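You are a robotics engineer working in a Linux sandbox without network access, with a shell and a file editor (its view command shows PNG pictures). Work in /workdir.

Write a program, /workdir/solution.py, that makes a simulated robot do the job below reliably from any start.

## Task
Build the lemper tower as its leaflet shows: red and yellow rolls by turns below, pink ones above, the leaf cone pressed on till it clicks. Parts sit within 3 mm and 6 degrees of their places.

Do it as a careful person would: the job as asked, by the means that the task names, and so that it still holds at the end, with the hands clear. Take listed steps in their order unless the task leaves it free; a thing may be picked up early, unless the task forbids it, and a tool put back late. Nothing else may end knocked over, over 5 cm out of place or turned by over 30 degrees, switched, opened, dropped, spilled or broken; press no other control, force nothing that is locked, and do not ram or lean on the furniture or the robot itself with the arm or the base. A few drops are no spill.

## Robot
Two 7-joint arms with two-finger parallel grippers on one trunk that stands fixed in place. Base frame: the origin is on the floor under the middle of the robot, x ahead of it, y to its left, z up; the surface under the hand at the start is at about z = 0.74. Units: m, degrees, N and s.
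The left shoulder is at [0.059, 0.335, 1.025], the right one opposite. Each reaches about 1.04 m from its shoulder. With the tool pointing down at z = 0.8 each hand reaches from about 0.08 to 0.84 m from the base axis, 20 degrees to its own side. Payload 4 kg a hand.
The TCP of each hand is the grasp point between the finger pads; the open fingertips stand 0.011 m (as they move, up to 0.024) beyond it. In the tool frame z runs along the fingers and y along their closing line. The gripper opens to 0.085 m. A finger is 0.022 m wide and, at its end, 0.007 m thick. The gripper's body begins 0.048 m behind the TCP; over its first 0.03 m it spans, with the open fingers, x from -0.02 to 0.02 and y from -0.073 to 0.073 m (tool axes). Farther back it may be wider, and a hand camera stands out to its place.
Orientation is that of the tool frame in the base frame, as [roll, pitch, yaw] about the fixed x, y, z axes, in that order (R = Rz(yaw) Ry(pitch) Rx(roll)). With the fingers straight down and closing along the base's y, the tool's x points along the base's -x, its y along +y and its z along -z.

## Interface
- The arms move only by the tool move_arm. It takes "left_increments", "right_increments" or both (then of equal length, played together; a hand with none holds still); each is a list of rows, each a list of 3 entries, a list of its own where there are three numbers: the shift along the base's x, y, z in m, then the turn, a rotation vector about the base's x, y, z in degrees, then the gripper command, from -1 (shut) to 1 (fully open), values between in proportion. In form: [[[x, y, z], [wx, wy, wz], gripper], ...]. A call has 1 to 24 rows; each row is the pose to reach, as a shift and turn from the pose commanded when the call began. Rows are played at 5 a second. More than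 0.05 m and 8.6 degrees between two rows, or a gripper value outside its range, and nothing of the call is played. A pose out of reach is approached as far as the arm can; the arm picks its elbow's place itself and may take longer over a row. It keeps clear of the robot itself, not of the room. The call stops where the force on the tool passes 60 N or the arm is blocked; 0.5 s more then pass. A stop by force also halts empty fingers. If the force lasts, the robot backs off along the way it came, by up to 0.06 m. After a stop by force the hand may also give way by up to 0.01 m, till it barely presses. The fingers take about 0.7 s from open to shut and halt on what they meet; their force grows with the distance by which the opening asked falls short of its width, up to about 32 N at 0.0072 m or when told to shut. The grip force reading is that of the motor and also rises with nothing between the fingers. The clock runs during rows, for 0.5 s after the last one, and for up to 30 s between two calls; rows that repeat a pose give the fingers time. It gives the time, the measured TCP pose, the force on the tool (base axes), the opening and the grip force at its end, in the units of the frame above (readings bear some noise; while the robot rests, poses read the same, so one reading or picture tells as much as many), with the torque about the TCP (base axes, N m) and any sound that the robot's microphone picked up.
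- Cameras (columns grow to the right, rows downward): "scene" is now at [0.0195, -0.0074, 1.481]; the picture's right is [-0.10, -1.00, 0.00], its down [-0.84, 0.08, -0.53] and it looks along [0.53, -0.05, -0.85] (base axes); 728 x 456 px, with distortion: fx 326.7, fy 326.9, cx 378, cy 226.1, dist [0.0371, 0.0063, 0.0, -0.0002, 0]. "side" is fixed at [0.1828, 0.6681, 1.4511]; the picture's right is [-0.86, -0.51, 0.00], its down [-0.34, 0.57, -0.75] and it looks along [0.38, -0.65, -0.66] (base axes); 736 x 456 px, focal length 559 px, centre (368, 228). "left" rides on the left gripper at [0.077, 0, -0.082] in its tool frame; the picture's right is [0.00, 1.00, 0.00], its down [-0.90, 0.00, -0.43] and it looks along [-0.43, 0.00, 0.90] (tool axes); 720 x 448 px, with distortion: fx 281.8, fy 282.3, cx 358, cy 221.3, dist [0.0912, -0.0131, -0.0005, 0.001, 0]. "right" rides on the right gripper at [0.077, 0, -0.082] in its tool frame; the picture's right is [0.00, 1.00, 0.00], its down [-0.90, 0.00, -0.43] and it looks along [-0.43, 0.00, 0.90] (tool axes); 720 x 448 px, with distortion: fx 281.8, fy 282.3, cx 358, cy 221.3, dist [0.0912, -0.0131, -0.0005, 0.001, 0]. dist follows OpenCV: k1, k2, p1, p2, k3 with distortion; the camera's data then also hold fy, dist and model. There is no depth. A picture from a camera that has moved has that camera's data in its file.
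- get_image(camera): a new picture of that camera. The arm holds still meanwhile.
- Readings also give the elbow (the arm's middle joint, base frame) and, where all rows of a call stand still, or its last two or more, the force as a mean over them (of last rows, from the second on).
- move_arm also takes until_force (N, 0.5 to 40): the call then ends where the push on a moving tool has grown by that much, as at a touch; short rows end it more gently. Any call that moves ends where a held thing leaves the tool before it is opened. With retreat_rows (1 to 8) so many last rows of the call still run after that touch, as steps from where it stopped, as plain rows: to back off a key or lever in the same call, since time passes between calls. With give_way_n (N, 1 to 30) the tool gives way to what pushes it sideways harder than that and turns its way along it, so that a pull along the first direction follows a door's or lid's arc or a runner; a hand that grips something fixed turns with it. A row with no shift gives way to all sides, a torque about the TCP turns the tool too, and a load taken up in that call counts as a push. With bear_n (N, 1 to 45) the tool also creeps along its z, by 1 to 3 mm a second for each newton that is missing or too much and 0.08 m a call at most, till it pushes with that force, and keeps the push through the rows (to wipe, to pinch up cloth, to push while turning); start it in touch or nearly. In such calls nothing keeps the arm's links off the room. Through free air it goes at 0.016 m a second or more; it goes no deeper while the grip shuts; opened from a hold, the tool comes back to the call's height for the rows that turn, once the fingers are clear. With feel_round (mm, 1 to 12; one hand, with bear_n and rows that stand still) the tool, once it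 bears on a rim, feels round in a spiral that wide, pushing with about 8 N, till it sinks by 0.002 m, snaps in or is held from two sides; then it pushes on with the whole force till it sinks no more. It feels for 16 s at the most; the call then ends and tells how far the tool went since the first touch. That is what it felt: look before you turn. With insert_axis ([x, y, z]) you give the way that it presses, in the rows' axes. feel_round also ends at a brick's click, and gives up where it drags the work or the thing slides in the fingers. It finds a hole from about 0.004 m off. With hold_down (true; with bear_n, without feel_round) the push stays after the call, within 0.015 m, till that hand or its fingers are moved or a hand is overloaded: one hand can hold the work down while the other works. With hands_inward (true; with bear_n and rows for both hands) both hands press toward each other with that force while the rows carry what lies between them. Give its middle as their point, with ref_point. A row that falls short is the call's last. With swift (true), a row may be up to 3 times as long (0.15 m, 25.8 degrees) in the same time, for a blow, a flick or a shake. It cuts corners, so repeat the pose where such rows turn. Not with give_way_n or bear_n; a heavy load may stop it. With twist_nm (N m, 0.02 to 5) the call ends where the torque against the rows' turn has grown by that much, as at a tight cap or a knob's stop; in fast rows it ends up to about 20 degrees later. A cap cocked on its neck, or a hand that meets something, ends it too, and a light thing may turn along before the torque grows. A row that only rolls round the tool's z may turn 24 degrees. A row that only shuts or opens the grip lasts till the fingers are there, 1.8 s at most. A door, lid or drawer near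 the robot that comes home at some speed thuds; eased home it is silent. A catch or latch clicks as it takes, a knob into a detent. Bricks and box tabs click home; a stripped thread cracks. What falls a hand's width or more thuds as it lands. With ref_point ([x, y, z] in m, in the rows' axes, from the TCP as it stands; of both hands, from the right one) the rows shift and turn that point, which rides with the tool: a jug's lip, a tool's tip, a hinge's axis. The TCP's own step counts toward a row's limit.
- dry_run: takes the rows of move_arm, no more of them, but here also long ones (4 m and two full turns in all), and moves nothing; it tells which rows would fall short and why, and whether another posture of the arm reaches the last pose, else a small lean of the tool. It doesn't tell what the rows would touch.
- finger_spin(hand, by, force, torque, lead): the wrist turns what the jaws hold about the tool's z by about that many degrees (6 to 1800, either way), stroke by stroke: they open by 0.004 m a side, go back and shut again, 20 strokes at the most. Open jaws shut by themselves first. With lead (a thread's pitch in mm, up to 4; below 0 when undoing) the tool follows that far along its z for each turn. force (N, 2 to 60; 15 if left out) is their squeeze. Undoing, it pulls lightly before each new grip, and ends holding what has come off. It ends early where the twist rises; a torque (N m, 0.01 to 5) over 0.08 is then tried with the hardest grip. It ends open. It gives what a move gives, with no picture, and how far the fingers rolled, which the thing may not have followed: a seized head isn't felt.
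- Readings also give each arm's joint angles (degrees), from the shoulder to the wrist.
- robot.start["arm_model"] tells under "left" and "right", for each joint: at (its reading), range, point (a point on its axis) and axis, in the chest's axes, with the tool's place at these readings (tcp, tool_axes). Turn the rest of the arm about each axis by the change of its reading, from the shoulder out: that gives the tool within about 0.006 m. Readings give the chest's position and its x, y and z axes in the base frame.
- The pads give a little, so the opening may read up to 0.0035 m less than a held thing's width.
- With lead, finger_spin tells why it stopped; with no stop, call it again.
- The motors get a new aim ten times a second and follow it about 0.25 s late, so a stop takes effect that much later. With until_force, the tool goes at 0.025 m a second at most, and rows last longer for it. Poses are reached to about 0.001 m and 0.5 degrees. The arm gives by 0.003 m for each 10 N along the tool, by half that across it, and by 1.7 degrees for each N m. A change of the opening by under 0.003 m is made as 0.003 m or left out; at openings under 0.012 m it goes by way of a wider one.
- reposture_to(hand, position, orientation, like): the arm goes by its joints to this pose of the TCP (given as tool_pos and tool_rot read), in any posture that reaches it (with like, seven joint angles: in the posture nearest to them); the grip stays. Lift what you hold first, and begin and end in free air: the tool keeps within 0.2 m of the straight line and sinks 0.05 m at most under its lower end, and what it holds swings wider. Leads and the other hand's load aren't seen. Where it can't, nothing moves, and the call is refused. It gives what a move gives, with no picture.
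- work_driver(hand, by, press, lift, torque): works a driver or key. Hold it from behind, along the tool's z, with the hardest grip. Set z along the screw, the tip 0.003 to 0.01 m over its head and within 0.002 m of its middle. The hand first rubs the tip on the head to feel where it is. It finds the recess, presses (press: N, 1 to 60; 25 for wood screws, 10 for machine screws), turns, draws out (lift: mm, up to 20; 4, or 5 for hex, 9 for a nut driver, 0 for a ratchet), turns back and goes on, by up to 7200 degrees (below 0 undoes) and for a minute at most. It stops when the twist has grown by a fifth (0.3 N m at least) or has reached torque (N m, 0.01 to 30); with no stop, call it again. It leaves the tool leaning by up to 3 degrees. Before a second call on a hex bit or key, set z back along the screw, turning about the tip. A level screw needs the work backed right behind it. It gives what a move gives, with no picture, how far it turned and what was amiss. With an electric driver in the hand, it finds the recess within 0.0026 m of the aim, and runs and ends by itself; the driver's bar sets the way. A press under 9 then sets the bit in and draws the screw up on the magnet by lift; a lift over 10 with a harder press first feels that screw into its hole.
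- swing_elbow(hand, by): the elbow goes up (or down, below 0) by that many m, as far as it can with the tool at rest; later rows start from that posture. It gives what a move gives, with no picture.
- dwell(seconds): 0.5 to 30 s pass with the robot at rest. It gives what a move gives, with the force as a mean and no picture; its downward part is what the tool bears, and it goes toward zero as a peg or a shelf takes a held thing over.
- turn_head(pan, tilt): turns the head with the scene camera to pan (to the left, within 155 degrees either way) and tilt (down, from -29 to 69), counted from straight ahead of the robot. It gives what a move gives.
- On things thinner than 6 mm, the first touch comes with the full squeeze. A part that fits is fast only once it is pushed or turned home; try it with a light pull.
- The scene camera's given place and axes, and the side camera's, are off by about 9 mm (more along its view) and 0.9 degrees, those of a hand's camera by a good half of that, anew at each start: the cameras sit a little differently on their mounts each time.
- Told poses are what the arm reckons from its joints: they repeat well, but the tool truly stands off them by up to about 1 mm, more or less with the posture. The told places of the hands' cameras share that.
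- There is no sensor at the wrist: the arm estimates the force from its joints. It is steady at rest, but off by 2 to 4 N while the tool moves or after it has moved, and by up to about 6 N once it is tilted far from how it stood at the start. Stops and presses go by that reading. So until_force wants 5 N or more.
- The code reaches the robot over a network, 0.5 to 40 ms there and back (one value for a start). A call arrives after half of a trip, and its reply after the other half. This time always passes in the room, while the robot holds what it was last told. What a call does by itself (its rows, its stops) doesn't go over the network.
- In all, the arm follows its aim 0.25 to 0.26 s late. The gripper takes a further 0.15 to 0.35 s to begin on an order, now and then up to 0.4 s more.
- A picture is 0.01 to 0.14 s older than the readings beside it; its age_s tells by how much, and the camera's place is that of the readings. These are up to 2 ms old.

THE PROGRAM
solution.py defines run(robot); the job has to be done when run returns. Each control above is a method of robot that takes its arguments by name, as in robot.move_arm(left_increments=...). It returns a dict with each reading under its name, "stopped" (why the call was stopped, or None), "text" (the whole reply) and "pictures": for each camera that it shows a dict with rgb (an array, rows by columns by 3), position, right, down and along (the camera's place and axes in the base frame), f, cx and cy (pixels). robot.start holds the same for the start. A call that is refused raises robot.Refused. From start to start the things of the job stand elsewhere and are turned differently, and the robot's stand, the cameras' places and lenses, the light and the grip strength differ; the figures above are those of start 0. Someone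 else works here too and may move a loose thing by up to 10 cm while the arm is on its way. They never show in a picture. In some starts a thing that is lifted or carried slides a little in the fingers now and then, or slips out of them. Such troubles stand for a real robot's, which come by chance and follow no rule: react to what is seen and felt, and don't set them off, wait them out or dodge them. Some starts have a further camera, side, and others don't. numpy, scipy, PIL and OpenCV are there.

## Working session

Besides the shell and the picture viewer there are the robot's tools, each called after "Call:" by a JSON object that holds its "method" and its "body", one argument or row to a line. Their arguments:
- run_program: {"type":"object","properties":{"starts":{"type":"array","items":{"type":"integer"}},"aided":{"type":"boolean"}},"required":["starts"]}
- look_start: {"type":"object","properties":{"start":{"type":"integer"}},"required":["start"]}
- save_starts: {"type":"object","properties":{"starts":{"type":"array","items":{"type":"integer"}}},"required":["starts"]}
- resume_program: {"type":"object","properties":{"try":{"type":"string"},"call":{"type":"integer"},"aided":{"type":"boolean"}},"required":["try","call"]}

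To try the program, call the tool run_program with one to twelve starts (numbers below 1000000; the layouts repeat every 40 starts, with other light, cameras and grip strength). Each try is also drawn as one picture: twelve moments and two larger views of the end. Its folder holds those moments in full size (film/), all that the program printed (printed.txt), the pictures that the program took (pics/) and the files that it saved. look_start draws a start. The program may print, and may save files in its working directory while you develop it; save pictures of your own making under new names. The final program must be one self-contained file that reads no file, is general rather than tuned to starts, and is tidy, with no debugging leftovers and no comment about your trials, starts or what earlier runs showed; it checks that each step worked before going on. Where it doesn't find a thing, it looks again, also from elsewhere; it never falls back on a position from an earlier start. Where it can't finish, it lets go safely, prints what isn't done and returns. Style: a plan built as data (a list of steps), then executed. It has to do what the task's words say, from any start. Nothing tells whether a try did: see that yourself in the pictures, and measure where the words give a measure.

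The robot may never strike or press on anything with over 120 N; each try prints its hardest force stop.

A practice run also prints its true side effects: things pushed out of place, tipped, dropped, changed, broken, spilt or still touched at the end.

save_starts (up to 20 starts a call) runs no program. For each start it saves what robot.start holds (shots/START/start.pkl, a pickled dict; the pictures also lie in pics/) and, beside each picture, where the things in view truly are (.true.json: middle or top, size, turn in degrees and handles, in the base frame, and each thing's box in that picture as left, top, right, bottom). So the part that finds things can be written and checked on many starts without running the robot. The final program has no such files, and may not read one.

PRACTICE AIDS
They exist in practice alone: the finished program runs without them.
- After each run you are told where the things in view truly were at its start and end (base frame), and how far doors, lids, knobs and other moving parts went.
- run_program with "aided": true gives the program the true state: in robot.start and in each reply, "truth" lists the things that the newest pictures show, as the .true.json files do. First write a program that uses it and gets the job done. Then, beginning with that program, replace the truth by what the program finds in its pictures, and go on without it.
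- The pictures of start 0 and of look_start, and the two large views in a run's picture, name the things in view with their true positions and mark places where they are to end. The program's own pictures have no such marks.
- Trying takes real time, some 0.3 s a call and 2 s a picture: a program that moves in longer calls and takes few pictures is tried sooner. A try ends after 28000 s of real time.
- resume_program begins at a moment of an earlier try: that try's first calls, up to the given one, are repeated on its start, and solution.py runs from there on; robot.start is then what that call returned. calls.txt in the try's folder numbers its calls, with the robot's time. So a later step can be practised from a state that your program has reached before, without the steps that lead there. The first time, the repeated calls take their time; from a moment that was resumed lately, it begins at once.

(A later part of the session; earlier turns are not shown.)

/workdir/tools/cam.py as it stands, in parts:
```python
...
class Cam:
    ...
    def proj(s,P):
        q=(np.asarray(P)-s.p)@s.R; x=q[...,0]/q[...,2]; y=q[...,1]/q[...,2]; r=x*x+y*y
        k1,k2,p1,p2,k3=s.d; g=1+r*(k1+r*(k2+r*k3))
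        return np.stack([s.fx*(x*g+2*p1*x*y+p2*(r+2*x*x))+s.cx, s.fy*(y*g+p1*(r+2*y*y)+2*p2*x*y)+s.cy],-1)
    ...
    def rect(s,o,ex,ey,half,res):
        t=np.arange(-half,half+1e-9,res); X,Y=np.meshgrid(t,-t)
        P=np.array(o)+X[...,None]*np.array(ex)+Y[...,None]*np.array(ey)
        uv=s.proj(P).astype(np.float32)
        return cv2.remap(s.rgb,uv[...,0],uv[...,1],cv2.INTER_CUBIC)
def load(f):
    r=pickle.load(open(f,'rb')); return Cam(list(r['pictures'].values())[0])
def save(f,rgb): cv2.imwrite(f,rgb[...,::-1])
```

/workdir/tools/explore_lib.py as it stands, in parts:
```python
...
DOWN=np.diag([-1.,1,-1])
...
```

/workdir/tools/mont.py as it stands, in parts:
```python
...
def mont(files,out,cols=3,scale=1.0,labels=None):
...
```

```bash
cd /workdir; grep -vE "^(left|right)_|^chest|^head|^right j|^left j|^stops" runs/004_start0/printed.txt | cut -c1-400 | head -50; python3 - <<'E'
import sys; sys.path.insert(0,'tools')
from cam import *; from mont import mont
import pickle
for n in ['grip_y','grip_x85','Lbase0','Lbase3','Lbase6','Lroll0','Lroll3','pre','at']:
    r=pickle.load(open(f'runs/004_start0/{n}.pkl','rb')); print(n,r['t'],r['left_tool_pos'],r['left_tool_rot'],r['left_joint angles'])
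mont([load(f'runs/004_start0/{n}.pkl').rgb[...,::-1].copy() for n in ['grip_y','grip_x85','grip_x46','grip_x25','at','held1']],'view/a.png',3,0.85)
E
```

```text
err 0.006462156622390884 t: 7.2
left hand out of reach, approached as far as the arm can: row 14 (row 14: joint 7 at its end (1 is at the shoulder); short by 0.007 m and 3.0 degrees)
err 0.0025179356624028247 t: 10.7
err 0.0025179356624028247 t: 13.2
err 0.0025179356624028247 t: 15.5
err 0.0026019223662515304 t: 18.9
err 0.0026438608132804578 t: 21.1
err 0.006555150646628962 t: 24.6
err 0.0188836626170596 t: 28.1
left hand out of reach, approached as far as the arm can: row 9 (row 9: joint 6 at its end (1 is at the shoulder); short by 0.012 m and 1.0 degrees)
err 0.01964229660706706 t: 29.8
err 0.01865308838833727 t: 31.2
err 0.01885519792414967 t: 33.5
err 0.018940905102494823 t: 34.8
err 0.05360892535047268 t: 37.4
left hand out of reach, approached as far as the arm can: row 6 (row 6: joint 7 at its end (1 is at the shoulder); short by 0.01 m and 6.0 degrees)
err 0.09259093861712385 t: 38.1
left hand out of reach, approached as far as the arm can: row 1 (row 1: joint 7 at its end (1 is at the shoulder); short by 0.005 m and 7.0 degrees)
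err 0.09328935591191495 t: 39.4
err 0.09265239799968936 t: 42.3
err 0.09241920796025035 t: 44.3
err 0.09305480042735882 t: 46.0
err 0.09267421127477096 t: 47.9
err 0.09280690851913373 t: 49.8
err 0.09246542788716182 t: 51.8
err 0.09254164564674615 t: 53.1
err 0.09253397069081991 t: 55.0
err 0.09286856303399982 t: 57.9
stopped stopped in row 4 (left hand): the force on the tool passed its limit at 60 N (the readings are from after the stop); the commanded pose is now the measured one
0.044 0.0441 0.5 [1.1, -2.0, 3.3]
0.041 0.0412 0.5 [0.4, -2.0, 3.1]
0.038 0.0388 1.2 [-0.7, -2.9, 3.7]
0.035 0.0348 0.7 [-0.9, -3.4, 3.6]
0.0348 0.1 [-0.4, -2.4, -0.8] [{'name': 'red party roll', 'centre': [0.395, 0.097, 0.766], 'size': [0.038, 0.06, 0.034], 'yaw': -89.0, 'tilt': 0, 'foot_top_z': [0.749, 0.783]}, {'name': 'red party roll', 'centre': [0.502, 0.262, 0.766], 'size': [0.038, 0.06, 0.034], 'yaw': 44.0, 'tilt': 0, 'foot_top_z': [0.749, 0.783]}, {'name': 'red party roll', 'centre': [0.563, 0.177, 0.766], 'size': [0.038, 0.
stopped stopped in row 5 (left hand): the force on the tool passed its limit at 60 N (the readings are from after the stop); the commanded pose is now the measured one
err 0.0029707807653557264 t: 79.4
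err 0.0025697824661517136 t: 81.9
err 0.0024431055372251672 t: 84.0
err 0.02438355383570885 t: 85.6
right hand out of reach, approached as far as the arm can: row 4 (row 4: joint 6, 7 at its end (1 is at the shoulder); short by 0.003 m and 3.0 degrees)
err 0.03345847493668647 t: 86.3
right hand out of reach, approached as far as the arm can: row 1 (row 1: joint 6, 7 at its end (1 is at the shoulder); short by 0.004 m and 7.0 degrees)
err 0.03352180366225372 t: 89.1
err 0.03445219910647023 t: 91.2
err 0.03413427863782208 t: 92.9
err 0.034186018323235194 t: 95.3
err 0.033506363574700264 t: 96.8
err 0.034447575734730666 t: 98.5
err 0.03339081498689308 t: 100.0
err 0.03356224859458832 t: 101.9Traceback (most recent call last):
  File "<stdin>", line 5, in <module>
KeyError: 't'
```

View /workdir/view/a.png

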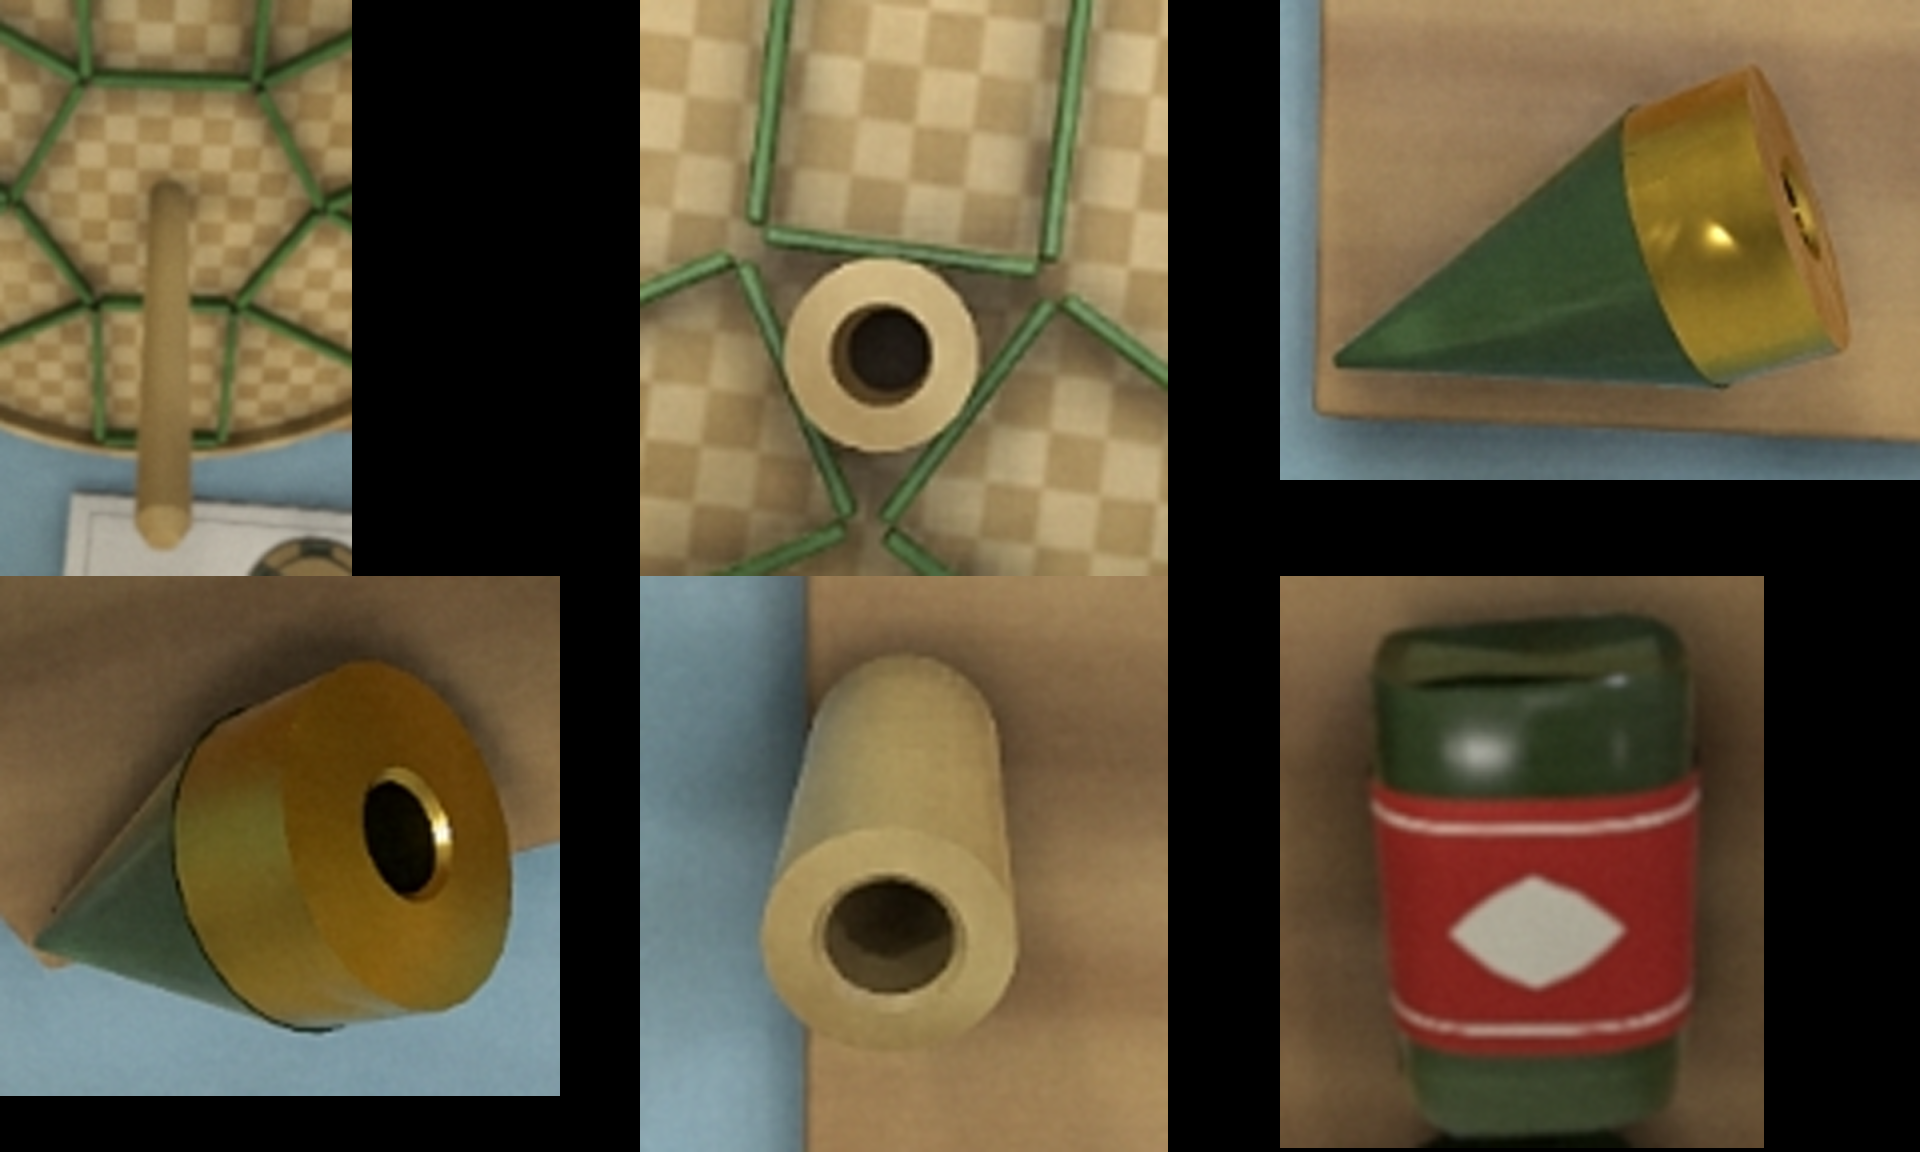

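```bash
cd /workdir
python3 - <<'E'
import sys; sys.path.insert(0,'tools')
from cam import *; from mont import mont
import pickle
r=pickle.load(open(f'runs/004_start0/grip_y.pkl','rb')); print(r.keys(), r['text'][:300])
ims=[]
P=np.array([0.45,-0.12,0.95])
for n in ['grip_y25','grip_x85','grip_x46','grip_x25']:
    c=load(f'runs/004_start0/{n}.pkl')
    im=c.rect(P+[0,0,0.07],[-1,0,0],[0,0,1],0.125,0.0005)[...,::-1].copy()
    im=(255*(im/255.)**0.5).astype(np.uint8)
    for k in range(-120,121,20):
        cv2.line(im,(250+2*k,0),(250+2*k,500),(0,0,255) if k==0 else (255,120,0),1)
    for k in range(-40,200,20):
        y=250-2*(k-70); cv2.line(im,(0,y),(500,y),(0,0,255) if k==0 else (255,120,0),1)
    ims.append(im)
mont(ims,'view/a.png',4,0.9)
E
```

```text
dict_keys(['stopped', 'text', 'taken', 'truth', 'pictures']) taken
```

View /workdir/view/a.png

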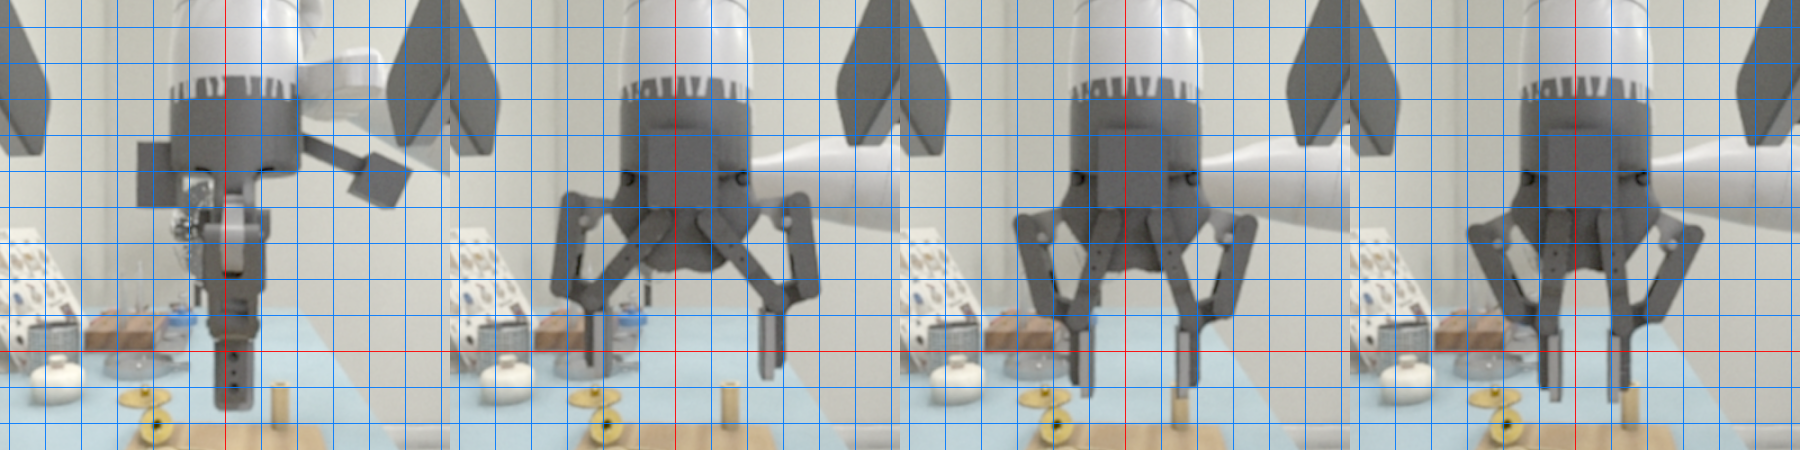

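```bash
cd /workdir
cat > tools/kin.py <<'E'
import numpy as np
from scipy.spatial.transform import Rotation as Rot
def skew(a): return np.array([[0,-a[2],a[1]],[a[2],0,-a[0]],[-a[1],a[0],0]])
class Kin:
    def __init__(s,start,hand):
        m=start['arm_model'][hand]; C=np.array(start['chest axes']).T; o=np.array(start['chest position'])
        s.q0=np.array(m['at']); s.lim=np.array(m['range']); s.pt=np.array(m['point'])@C.T+o
        s.ax=np.array(m['axis'])@C.T; s.ax/=np.linalg.norm(s.ax,axis=1)[:,None]
        s.tcp=C@m['tcp']+o; s.R=C@np.array(m['tool_axes']).T
        s.K=[skew(a) for a in s.ax]; s.K2=[k@k for k in s.K]
    def fk(s,q):
        R=np.eye(3); t=np.zeros(3); P=[];A=[]
        for i,a in enumerate(np.radians(q-s.q0)):
            P.append(R@s.pt[i]+t); A.append(R@s.ax[i])
            R=R@(np.eye(3)+np.sin(a)*s.K[i]+(1-np.cos(a))*s.K2[i]); t=P[-1]-R@s.pt[i]
        return R@s.tcp+t,R@s.R,np.array(P),np.array(A)
    def ik(s,p,R,q):
        q=np.array(q,float)
        for it in range(50):
            p1,R1,P,A=s.fk(q)
            e=np.r_[p-p1,0.3*Rot.from_matrix(R@R1.T).as_rotvec()]
            if np.abs(e).max()<1e-4: break
            J=np.r_[np.cross(A,p1-P).T,0.3*A.T]
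            q+=np.degrees(J.T@np.linalg.solve(J@J.T+1e-5*np.eye(6),e))
        return q
E
python3 - <<'E'
import sys,re,pickle; sys.path.insert(0,'tools')
from kin import *
from scipy.spatial.transform import Slerp
st=pickle.load(open('shots/0/start.pkl','rb'))
txt=open('runs/004_start0/printed.txt').read()
np.set_printoptions(precision=1,suppress=True,linewidth=200)
for h in ('left','right'):
    k=Kin(st,h)
    g=lambda n:[np.array(eval(x)) for x in re.findall(h+'_'+n+r': (\[.*?\])',txt)]
    P,O,Q=g('tool_pos'),g('tool_rot'),g('joint angles')
    prev=(k.tcp,k.R,k.q0)
    for p,o,q in list(zip(P,O,Q)):
        R=Rot.from_euler('xyz',o,degrees=True).as_matrix()
        if np.abs(q-prev[2]).max()<2: continue
        p1,R1,_,_=k.fk(q)
        qq=prev[2]; sl=Slerp([0,1],Rot.from_matrix([prev[1],R]))
        for t in np.linspace(0,1,12): qq=k.ik(prev[0]+(p-prev[0])*t,sl(t).as_matrix(),qq)
        print(h[0],(p1-p)*1000,q,'lsq diff',q-qq)
        prev=(p,R,q)
for s in range(0,40,5):
    st=pickle.load(open(f'shots/{s}/start.pkl','rb')); print(s,st['left_tool_pos'],st['left_joint angles'],st['right_tool_pos'],st['right_joint angles'],st['chest position'],st['head pan, tilt'],[round(p['f']) for p in st['pictures'].values()],[p['rgb'].shape[:2] for p in st['pictures'].values()][:3])
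E
```

```text
l [ 0.3  0.1 -0.2] [  -2.7  109.8 -170.7  112.2   91.3  108.2  175.3] lsq diff [ 44.2  53.4 -83.5   1.3  91.8  78.  -72.4]
l [-0.4 -0.1  0.2] [-26.5  49.3 -98.8  85.5  48.5 101.7 111.5] lsq diff [-18.7 -27.9  40.   -0.6 -24.1 -38.2  26.7]
l [-0.1 -0.2 -0.1] [ 31.5  72.4 -44.4  13.5  25.  117.5 131.4] lsq diff [  1.1  -3.   31.9   0.1 -29.5  -2.3   4. ]
l [ 0.2 -0.3 -0.1] [ 25.7  46.3 -43.6  71.9  31.3  74.9 108.5] lsq diff [ 0.1 -0.1  0.4 -0.1 -0.3 -0.1  0.2]
l [ 0.2  0.2 -0.2] [ 45.7  34.7 -29.8 100.1  51.9  54.3  73.4] lsq diff [ 1.2 -0.4  1.9 -0.  -1.2 -0.8  0.8]
l [ 0.1 -0.6  0.3] [ 17.1  47.2 -54.7  75.6  39.3  76.7 165.7] lsq diff [-0.   0.  -0.1 -0.   0.1 -0.1 -0. ]
l [-0.2  0.4 -0.6] [-11.6  41.5 -71.9 117.3  66.8  37.8 139.1] lsq diff [ -6.6   9.4 -15.1  -0.2  16.   11.5 -13.5]
l [-0.3 -0.3  0.1] [   6.5   88.2 -123.6   91.1   92.9  113.5  175.6] lsq diff [  8.2  33.3 -45.2   0.2  35.9  44.4 -13.3]
l [-0.3 -0.3  0.4] [   9.7   67.6 -106.5  116.7   92.5  103.3  147.7] lsq diff [ -5.2 -10.9  10.5  -0.1  -5.6 -16.2  -0.8]
l [ 0.1  0.3 -0.3] [ 40.6  55.  -48.5  60.   53.5 106.4 103. ] lsq diff [  6.  -13.7  34.7   0.3 -25.1 -17.8   9.3]
l [-0.2  0.  -0. ] [-29.   15.7 -75.2 102.5  27.1  70.3 128.4] lsq diff [ 1.9 -3.   5.2  0.  -3.4 -1.8  3.7]
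l [-0.1  0.3 -0. ] [ 23.5  44.4 -44.9 116.8  56.2  66.   78.2] lsq diff [ 0.3 -0.3  0.6  0.  -0.3 -0.4  0.3]
l [0.3 0.2 0.3] [-21.4  30.1 -47.8 142.6  89.3  10.6  72.8] lsq diff [-1.   0.5 -1.5 -0.   0.1  1.1 -0.2]
l [-0.6 -0.1 -0. ] [  7.3  35.5 -45.  123.1  49.8  47.9  49.2] lsq diff [ 0.3 -0.2  0.5  0.  -0.4 -0.2  0.4]
l [-0.7  0.1 -0. ] [  2.7  49.8 -38.9  97.   24.8  70.7  42. ] lsq diff [-0.2  0.2 -0.5  0.1  0.3  0.2 -0.4]
l [-0.1 -0.2 -0.2] [ 17.9  29.5 -30.1 126.3  43.1  39.4   9.1] lsq diff [ 0.4 -0.1  0.4  0.  -0.2 -0.2  0.1]
l [0.1 0.1 0.1] [ 48.9  32.7 -22.4 144.8  86.8  44.6 -64.6] lsq diff [-6.3  1.3 -8.5 -0.2 -0.2  4.7 -0.3]
l [-0.3 -0.6  0.1] [ -1.9  37.  -53.4 115.8  39.   59.   16.8] lsq diff [ -8.1   5.5 -13.7  -0.3   8.5   5.3  -9.3]
l [-0.3  0.1 -0.3] [-35.5  25.6 -60.3  87.7  29.4  88.3  63.8] lsq diff [ 1.2 -1.1  2.8  0.1 -1.4 -0.8  1.5]
r [ 0.5 -0.1 -0.2] [ -4.2  32.3 -50.3  94.2  26.7  66.2 127.2] lsq diff [ 0.1  0.1  0.1 -0.1  0.   0.1  0. ]
r [ 0.4 -0.1 -0. ] [  -7.    79.2 -118.9   94.6   75.7  117.4  175.3] lsq diff [  6.   35.9 -45.8   0.1  32.6  42.4 -26.1]
r [-0.3 -0.2 -0.1] [-14.1  58.5 -93.3  94.2  58.6  91.   98.1] lsq diff [ -3.1 -12.2  14.6  -0.1 -10.3 -14.8   8.2]
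r [-0.2 -0.4 -0. ] [ -64.2   50.7 -111.5   98.6   47.2  100.6  132.9] lsq diff [-4.9 -7.4  7.4 -0.1 -4.8 -8.3  8.1]
r [-0.1  0.4  0.3] [ -0.5  68.4 -78.8  55.7  45.2 107.6 121.6] lsq diff [-0.   0.3 -0.8 -0.   0.6  0.3 -0.3]
r [-0.3 -0.5 -0.1] [ -2.1  39.3 -74.4 121.2  69.2  62.1  69.6] lsq diff [ 0.8 -2.7  3.2  0.1 -1.7 -3.5  1.6]
r [ 0.2 -0.3 -0.2] [-14.3  65.2 -97.6  96.2  64.3  94.1 155.1] lsq diff [ 0.7  6.7 -8.   0.   5.7  7.7 -4.5]
r [ 0.2 -0.2  0.2] [  -7.7   82.7 -118.5   93.9   79.9  117.4  175.5] lsq diff [  5.7  13.8 -17.8   0.1  11.7  19.   -6.5]
r [-0.1  0.1  0.1] [ -0.2  58.5 -84.9  81.2  60.2 100.9 106.9] lsq diff [ -1.8 -13.4  19.8  -0.1 -14.  -16.4   8. ]
r [0.7 0.3 0.6] [-38.1  68.5 -89.2  99.3  71.8  90.4 126.3] lsq diff [ 0.   0.5 -0.6 -0.1  0.4  0.6 -0.1]
r [ 0.2 -0.  -0.4] [ -64.6   92.8 -103.2   86.    56.9   87.1  162.6] lsq diff [-0.1 -0.3  0.6 -0.1 -0.5 -0.5  0.4]
r [0.1 0.  0.2] [-80.4  76.6 -91.5 134.4  99.5  46.6  64. ] lsq diff [-0.2 -1.7  1.5  0.   0.2 -2.3 -0.4]
r [0.2 0.  0.5] [-52.   60.  -86.5 115.7  77.2  67.7  32.9] lsq diff [ 0.   0.1 -0.2  0.   0.1  0.2 -0.1]
r [-0.3 -0.3  0.1] [-64.3  69.8 -83.3  99.4  79.1  68.4  61.9] lsq diff [-0.1 -0.1  0.1 -0.  -0.2 -0.1  0. ]
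r [-0.2  0.2 -0.2] [-85.7  83.7 -87.9 115.4  93.4  46.6  83.5] lsq diff [-0.  -0.2  0.2  0.1 -0.  -0.3 -0.1]
r [-0.3  0.6 -0.4] [-62.9  78.9 -91.   83.4  67.9  82.6 146.2] lsq diff [ 0.   0.8 -1.   0.1  0.9  0.8 -0.4]
r [ 0.2 -0.  -0.2] [ -56.2  104.6 -130.9   60.9   84.   114.5  175.4] lsq diff [  6.8  13.4 -32.7   0.4  26.8  18.5  -7.8]
r [0.2 0.1 0.6] [ -83.    99.2 -115.1   86.7   61.8  108.4  170.4] lsq diff [ -7.9 -10.2  19.7  -0.3 -10.2 -15.3   8.2]
r [0.1 0.3 0.4] [-67.6  71.6 -97.6 112.2  72.8  96.9 109.5] lsq diff [-0.6 -2.9  2.8  0.  -1.4 -3.7  1.2]
r [ 0.2  0.4 -0.1] [-104.8   89.5 -108.7  143.9   99.6   72.4   52.3] lsq diff [ 0.5  1.  -0.9 -0.  -0.2  1.4  0.2]
0 [0.5059, 0.1988, 1.0294] [-7.7, 26.9, -38.1, 80.6, 16.6, 78.1, 149.3] [0.4219, -0.1824, 1.0696] [-19.4, 19.2, -57.2, 88.2, 16.2, 81.4, 141.3] [0.0, -0.0001, 1.0249] [-5.6, 57.9] [327, 282, 282, 559] [(456, 728), (448, 720), (448, 720)]
5 [0.4279, 0.3361, 1.0738] [-56.0, 33.7, -91.9, 91.1, 33.7, 90.2, 143.6] [0.3766, -0.0119, 0.9897] [43.9, 21.9, -1.5, 89.8, 0.7, 68.4, 134.4] [0.0001, -0.0001, 1.025] [4.7, 52.8] [323, 282, 282, 493] [(456, 728), (448, 720), (448, 720)]
10 [0.4646, 0.4203, 1.0526] [24.5, 18.7, 51.7, 89.2, -14.9, 79.3, -151.5] [0.375, 0.0239, 1.059] [51.9, 22.7, 5.8, 75.5, -2.3, 82.0, 133.8] [-0.0002, -0.0001, 1.0246] [9.9, 56.2] [376, 282, 282, 392] [(456, 728), (448, 720), (448, 720)]
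15 [0.4747, 0.4225, 1.0805] [9.0, 16.4, 29.9, 82.5, -8.1, 83.4, -159.1] [0.3747, -0.0351, 1.016] [38.5, 18.6, -6.2, 89.7, 2.1, 71.7, 135.0] [-0.0002, -0.0001, 1.0249] [4.2, 56.1] [309, 282, 282, 551] [(456, 728), (448, 720), (448, 720)]
20 [0.5029, 0.3185, 0.999] [-41.0, 43.2, -79.6, 88.2, 42.6, 84.2, 139.8] [0.4526, -0.0772, 1.0654] [19.7, 23.0, -20.2, 75.4, 7.9, 82.8, 140.7] [-0.0001, -0.0, 1.0249] [0.6, 52.7] [377, 282, 282, 494] [(456, 728), (448, 720), (448, 720)]
25 [0.4376, 0.3229, 1.0884] [124.5, -40.5, 76.8, 90.4, 39.7, 98.1, 135.2] [0.451, -0.0878, 1.0665] [15.9, 22.6, -24.2, 76.4, 9.1, 82.8, 140.4] [-0.0, 0.0, 1.0249] [2.0, 56.1] [309, 282, 282, 528] [(456, 728), (448, 720), (448, 720)]
30 [0.4254, 0.1754, 1.0938] [4.3, 13.0, -24.1, 84.0, 5.5, 84.0, 151.8] [0.4237, -0.1799, 1.0779] [-19.6, 19.8, -58.6, 86.4, 16.9, 83.2, 140.6] [0.0, -0.0001, 1.0248] [-10.6, 56.8] [348, 282, 282, 521] [(456, 728), (448, 720), (448, 720)]
35 [0.4855, 0.2433, 1.0084] [-17.0, 24.6, -42.1, 89.2, 17.1, 72.9, 152.4] [0.5291, -0.1244, 1.0024] [4.2, 33.8, -34.4, 74.0, 18.7, 77.7, 142.0] [-0.0001, -0.0, 1.0247] [-2.0, 53.8] [344, 282, 282, 430] [(456, 728), (448, 720), (448, 720)]
```

```bash
cd /workdir
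python3 - <<'E'
import sys,pickle; sys.path.insert(0,'tools')
from cam import *; from mont import mont
np.set_printoptions(precision=2,suppress=True,linewidth=200)
rows=[]
for s in range(40):
    st=pickle.load(open(f'shots/{s}/start.pkl','rb'))
    for c in ('scene','left','right'):
        im=cv2.GaussianBlur(st['pictures'][c]['rgb'].astype(np.float32),(0,0),1)+4
        lr=np.log(im[...,0]/im[...,1]); lb=np.log(im[...,2]/im[...,1]); g=im[...,1]
        m=(lb-lr>0.15)&(g>60)&(lr<-0.05)
        if m.sum()<500: print(s,c,'no table',m.sum()); continue
        t=[np.median(x[m]) for x in (lr,lb,g)]
        w=(lr-t[0]>0.42)&(lr-t[0]<0.65)&(lb-t[1]<-0.4)&(lb-t[1]>-0.8)&(g>0.5*t[2])
        ww=[np.median(x[w]) for x in (lr,lb,g)] if w.sum()>500 else [np.nan]*3
        rows.append([s,*t,ww[0]-t[0],ww[1]-t[1],ww[2]/t[2],m.mean()])
rows=np.array(rows); print(np.nanpercentile(rows[:,1:],[0,5,25,50,75,95,100],axis=0))
mont([f'shots/{s}/pics/000_right.png' for s in range(9,39)],'view/a.png',6,0.44,list(range(9,39)))
E
```

```text
2 right no table 3
9 left no table 46
13 scene no table 144
19 left no table 0
22 right no table 0
28 right no table 0
32 scene no table 254
[[ -0.36  -0.03  90.33   0.43  -0.48   0.56   0.  ]
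 [ -0.23   0.01 127.89   0.43  -0.46   0.6    0.01]
 [ -0.19   0.02 142.56   0.43  -0.44   0.64   0.11]
 [ -0.16   0.04 151.74   0.43  -0.44   0.66   0.15]
 [ -0.15   0.06 163.96   0.44  -0.43   0.69   0.24]
 [ -0.13   0.09 184.83   0.44  -0.42   0.74   0.38]
 [ -0.12   0.31 195.21   0.47  -0.42   1.26   0.46]]
```

View /workdir/view/a.png

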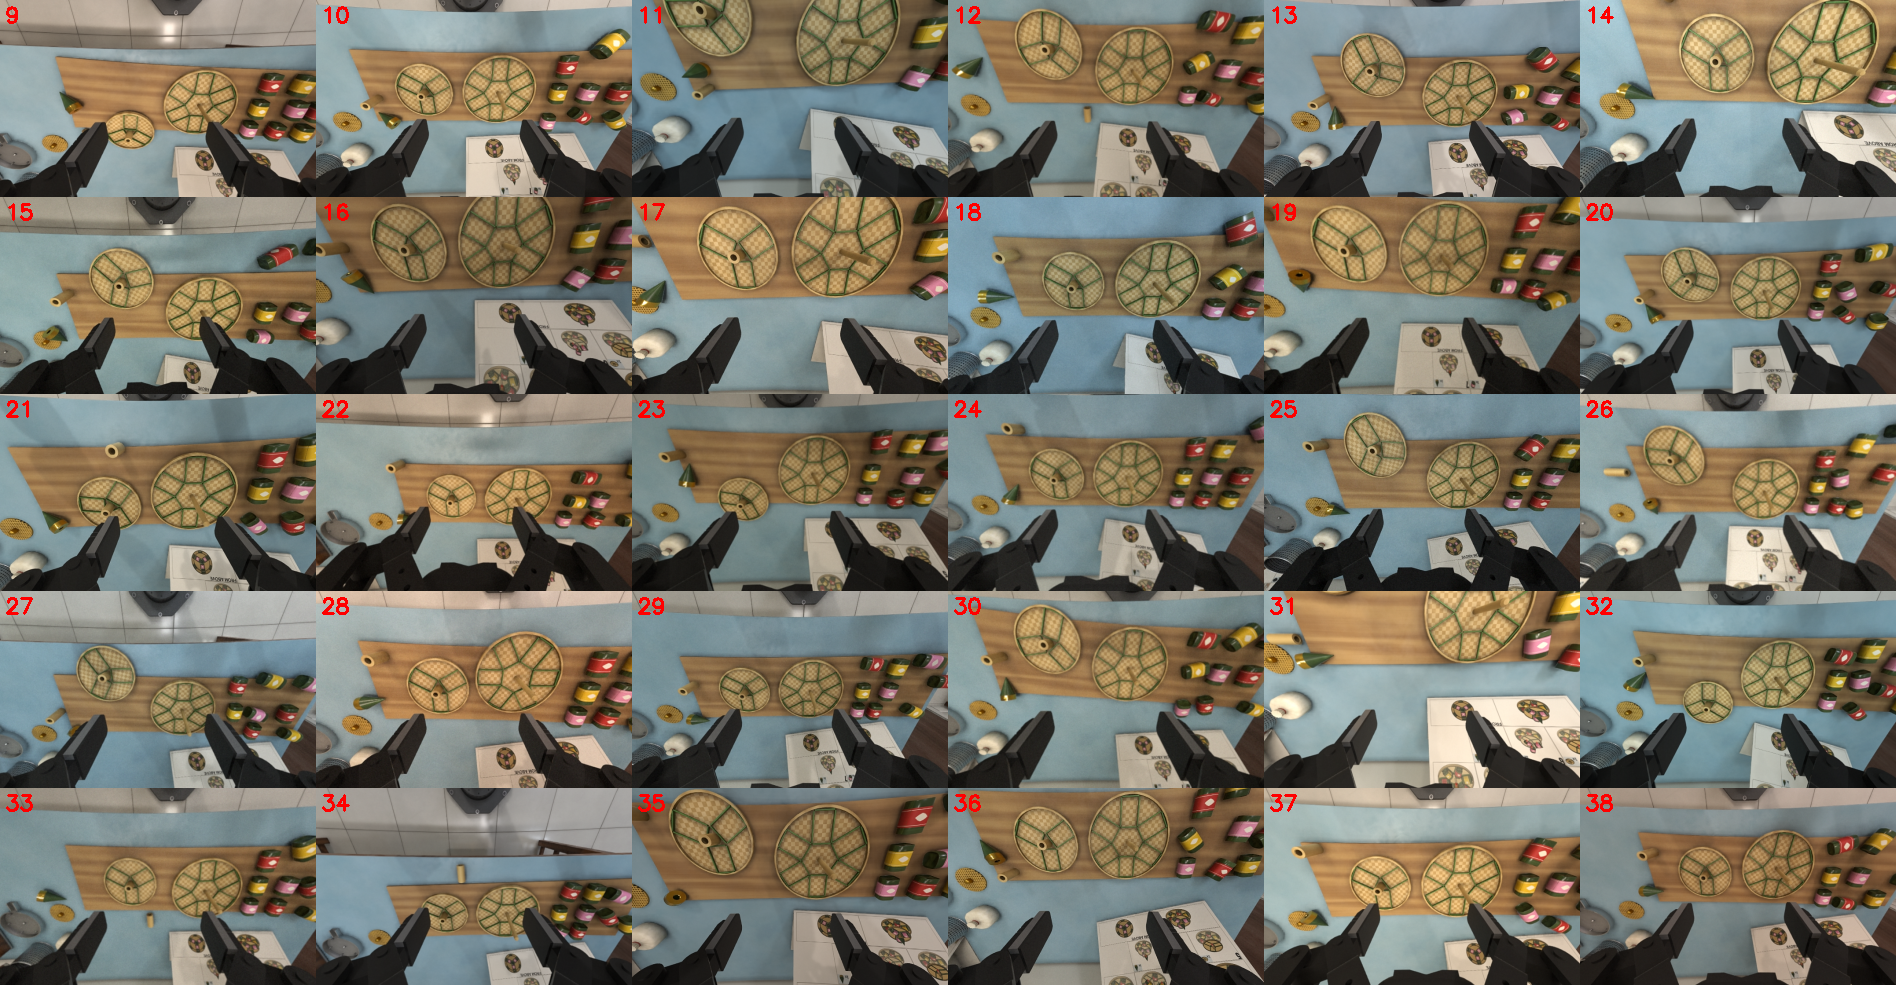

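```bash
cd /workdir; cat > tools/truth.py <<'E'
import json,glob,pickle,numpy as np
def truth(s):
    th={}
    for f in sorted(glob.glob(f'/workdir/shots/{s%40}/pics/*.true.json')):
        for t in json.load(open(f))['things']: th[(t['name'],tuple(t['centre']))]=t
    return list(th.values())
def start(s): return pickle.load(open(f'/workdir/shots/{s}/start.pkl','rb'))
def named(T,n): return [t for t in T if n in t['name']]
E
python3 - <<'E'
import sys,pickle; sys.path.insert(0,'tools')
from cam import *; from truth import *
import matplotlib
E
python3 - <<'E'
import sys,pickle; sys.path.insert(0,'tools')
from cam import *; from truth import *
np.set_printoptions(precision=2,suppress=True,linewidth=200)
D={}
H=np.zeros((500,400),np.float32); C=np.zeros((500,400,3),np.float32)
for s in range(40):
    st=start(s); T=truth(s); b=np.array(named(T,'board')[0]['centre'])
    for c in ('scene','left','right'):
        cam=Cam(st['pictures'][c])
        im=cv2.GaussianBlur(cam.rgb.astype(np.float32),(0,0),0.8)+6
        F=np.stack([np.log(im[...,0]/im[...,1]),np.log(im[...,2]/im[...,1]),np.log(im[...,1])],-1)
        def samp(P):
            uv=np.round(cam.proj(P)).astype(int); ok=(uv[:,0]>=0)&(uv[:,0]<F.shape[1])&(uv[:,1]>=0)&(uv[:,1]<F.shape[0])
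            f=F[uv[ok,1],uv[ok,0]]; return f[f[:,2]>3.9]
        g=np.random.default_rng(0).uniform(-1,1,(4000,2))
        w=samp(b+np.c_[g[:,0]*.11,np.sign(g[:,1])*(0.15+abs(g[:,1])*.27),np.zeros(4000)])
        t=samp(b+np.c_[np.sign(g[:,0])*(0.145+abs(g[:,0])*.06),g[:,1]*.45-.1,np.zeros(4000)])
        if len(w)<300 or len(t)<300: continue
        def mode(f):
            m=np.median(f,0)
            for i in range(10): m=np.median(f[np.linalg.norm(f[:,:2]-m[:2],axis=1)<0.08],0) if (np.linalg.norm(f[:,:2]-m[:2],axis=1)<0.08).any() else m
            return m
        w=mode(w); t=mode(t); D.setdefault(c,[]).append(np.r_[w,t,w-t])
        if c!='scene':
            X,Y=np.meshgrid(np.arange(-.2,.15,.001),np.arange(-.5,.45,.001)); P=b+np.stack([X,Y,0*X+.02],-1).reshape(-1,3)
            uv=np.round(cam.proj(P)).astype(int); ok=(uv[:,0]>=0)&(uv[:,0]<720)&(uv[:,1]>=0)&(uv[:,1]<260)
            m=np.zeros(F.shape[:2],bool); m[uv[ok,1],uv[ok,0]]=1
            m&=(np.abs(cv2.Laplacian(F,-1)).max(-1)<0.08)
            f=F[m]-w; x=np.clip(((f[:,0]+0.9)*160).astype(int),0,399); y=np.clip(((1.0-f[:,1])*160).astype(int),0,499)
            np.add.at(H,(y,x),1); np.add.at(C,(y,x),im[m])
for c in D: print(c); print(np.percentile(D[c],[0,5,50,95,100],axis=0))
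V=(C/np.maximum(H,1)[...,None]); V=V/np.maximum(V.max(-1,keepdims=True),1)*np.clip(np.log1p(H)/5,0,1)[...,None]*255
V=cv2.resize(V.astype(np.uint8),None,fx=1.6,fy=1.6)
for k in np.arange(-2,1.6,0.25):
    x=int((k+0.9)*256); y=int((1-k)*256); cv2.line(V,(x,0),(x,800),(60,60,60)); cv2.line(V,(0,y),(640,y),(60,60,60)); cv2.putText(V,'%.2f'%k,(x,795),0,.4,(255,255,255)); cv2.putText(V,'%.2f'%k,(0,y),0,.4,(255,255,255))
save('view/a.png',V)
E
```

```text
scene
[[ 0.18 -0.48  4.59 -0.23 -0.05  4.87  0.38 -0.45 -0.41]
 [ 0.19 -0.47  4.6  -0.2  -0.04  4.96  0.39 -0.44 -0.39]
 [ 0.25 -0.4   4.74 -0.16  0.03  5.09  0.41 -0.43 -0.35]
 [ 0.31 -0.35  4.93 -0.1   0.08  5.25  0.42 -0.42 -0.26]
 [ 0.36 -0.33  4.96 -0.05  0.1   5.3   0.43 -0.41 -0.24]]
left
[[ 0.09 -0.43  4.21 -0.31 -0.07  4.63  0.2  -0.43 -0.76]
 [ 0.19 -0.4   4.44 -0.2  -0.01  4.99  0.39 -0.42 -0.59]
 [ 0.26 -0.36  4.59 -0.15  0.03  5.1   0.4  -0.4  -0.48]
 [ 0.31 -0.31  4.79 -0.07  0.08  5.23  0.42 -0.38 -0.38]
 [ 0.36 -0.24  4.86  0.06  0.14  5.31  0.42 -0.28 -0.36]]
right
[[ 0.15 -0.46  4.56 -0.24 -0.03  4.87  0.37 -0.45 -0.36]
 [ 0.18 -0.45  4.59 -0.23 -0.01  4.9   0.38 -0.44 -0.35]
 [ 0.25 -0.4   4.75 -0.15  0.04  5.06  0.4  -0.43 -0.31]
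 [ 0.31 -0.34  4.92 -0.08  0.08  5.22  0.42 -0.42 -0.23]
 [ 0.32 -0.32  5.07 -0.06  0.11  5.23  0.43 -0.41 -0.17]]Traceback (most recent call last):
  File "<stdin>", line 3, in <module>
ModuleNotFoundError: No module named 'matplotlib'
```

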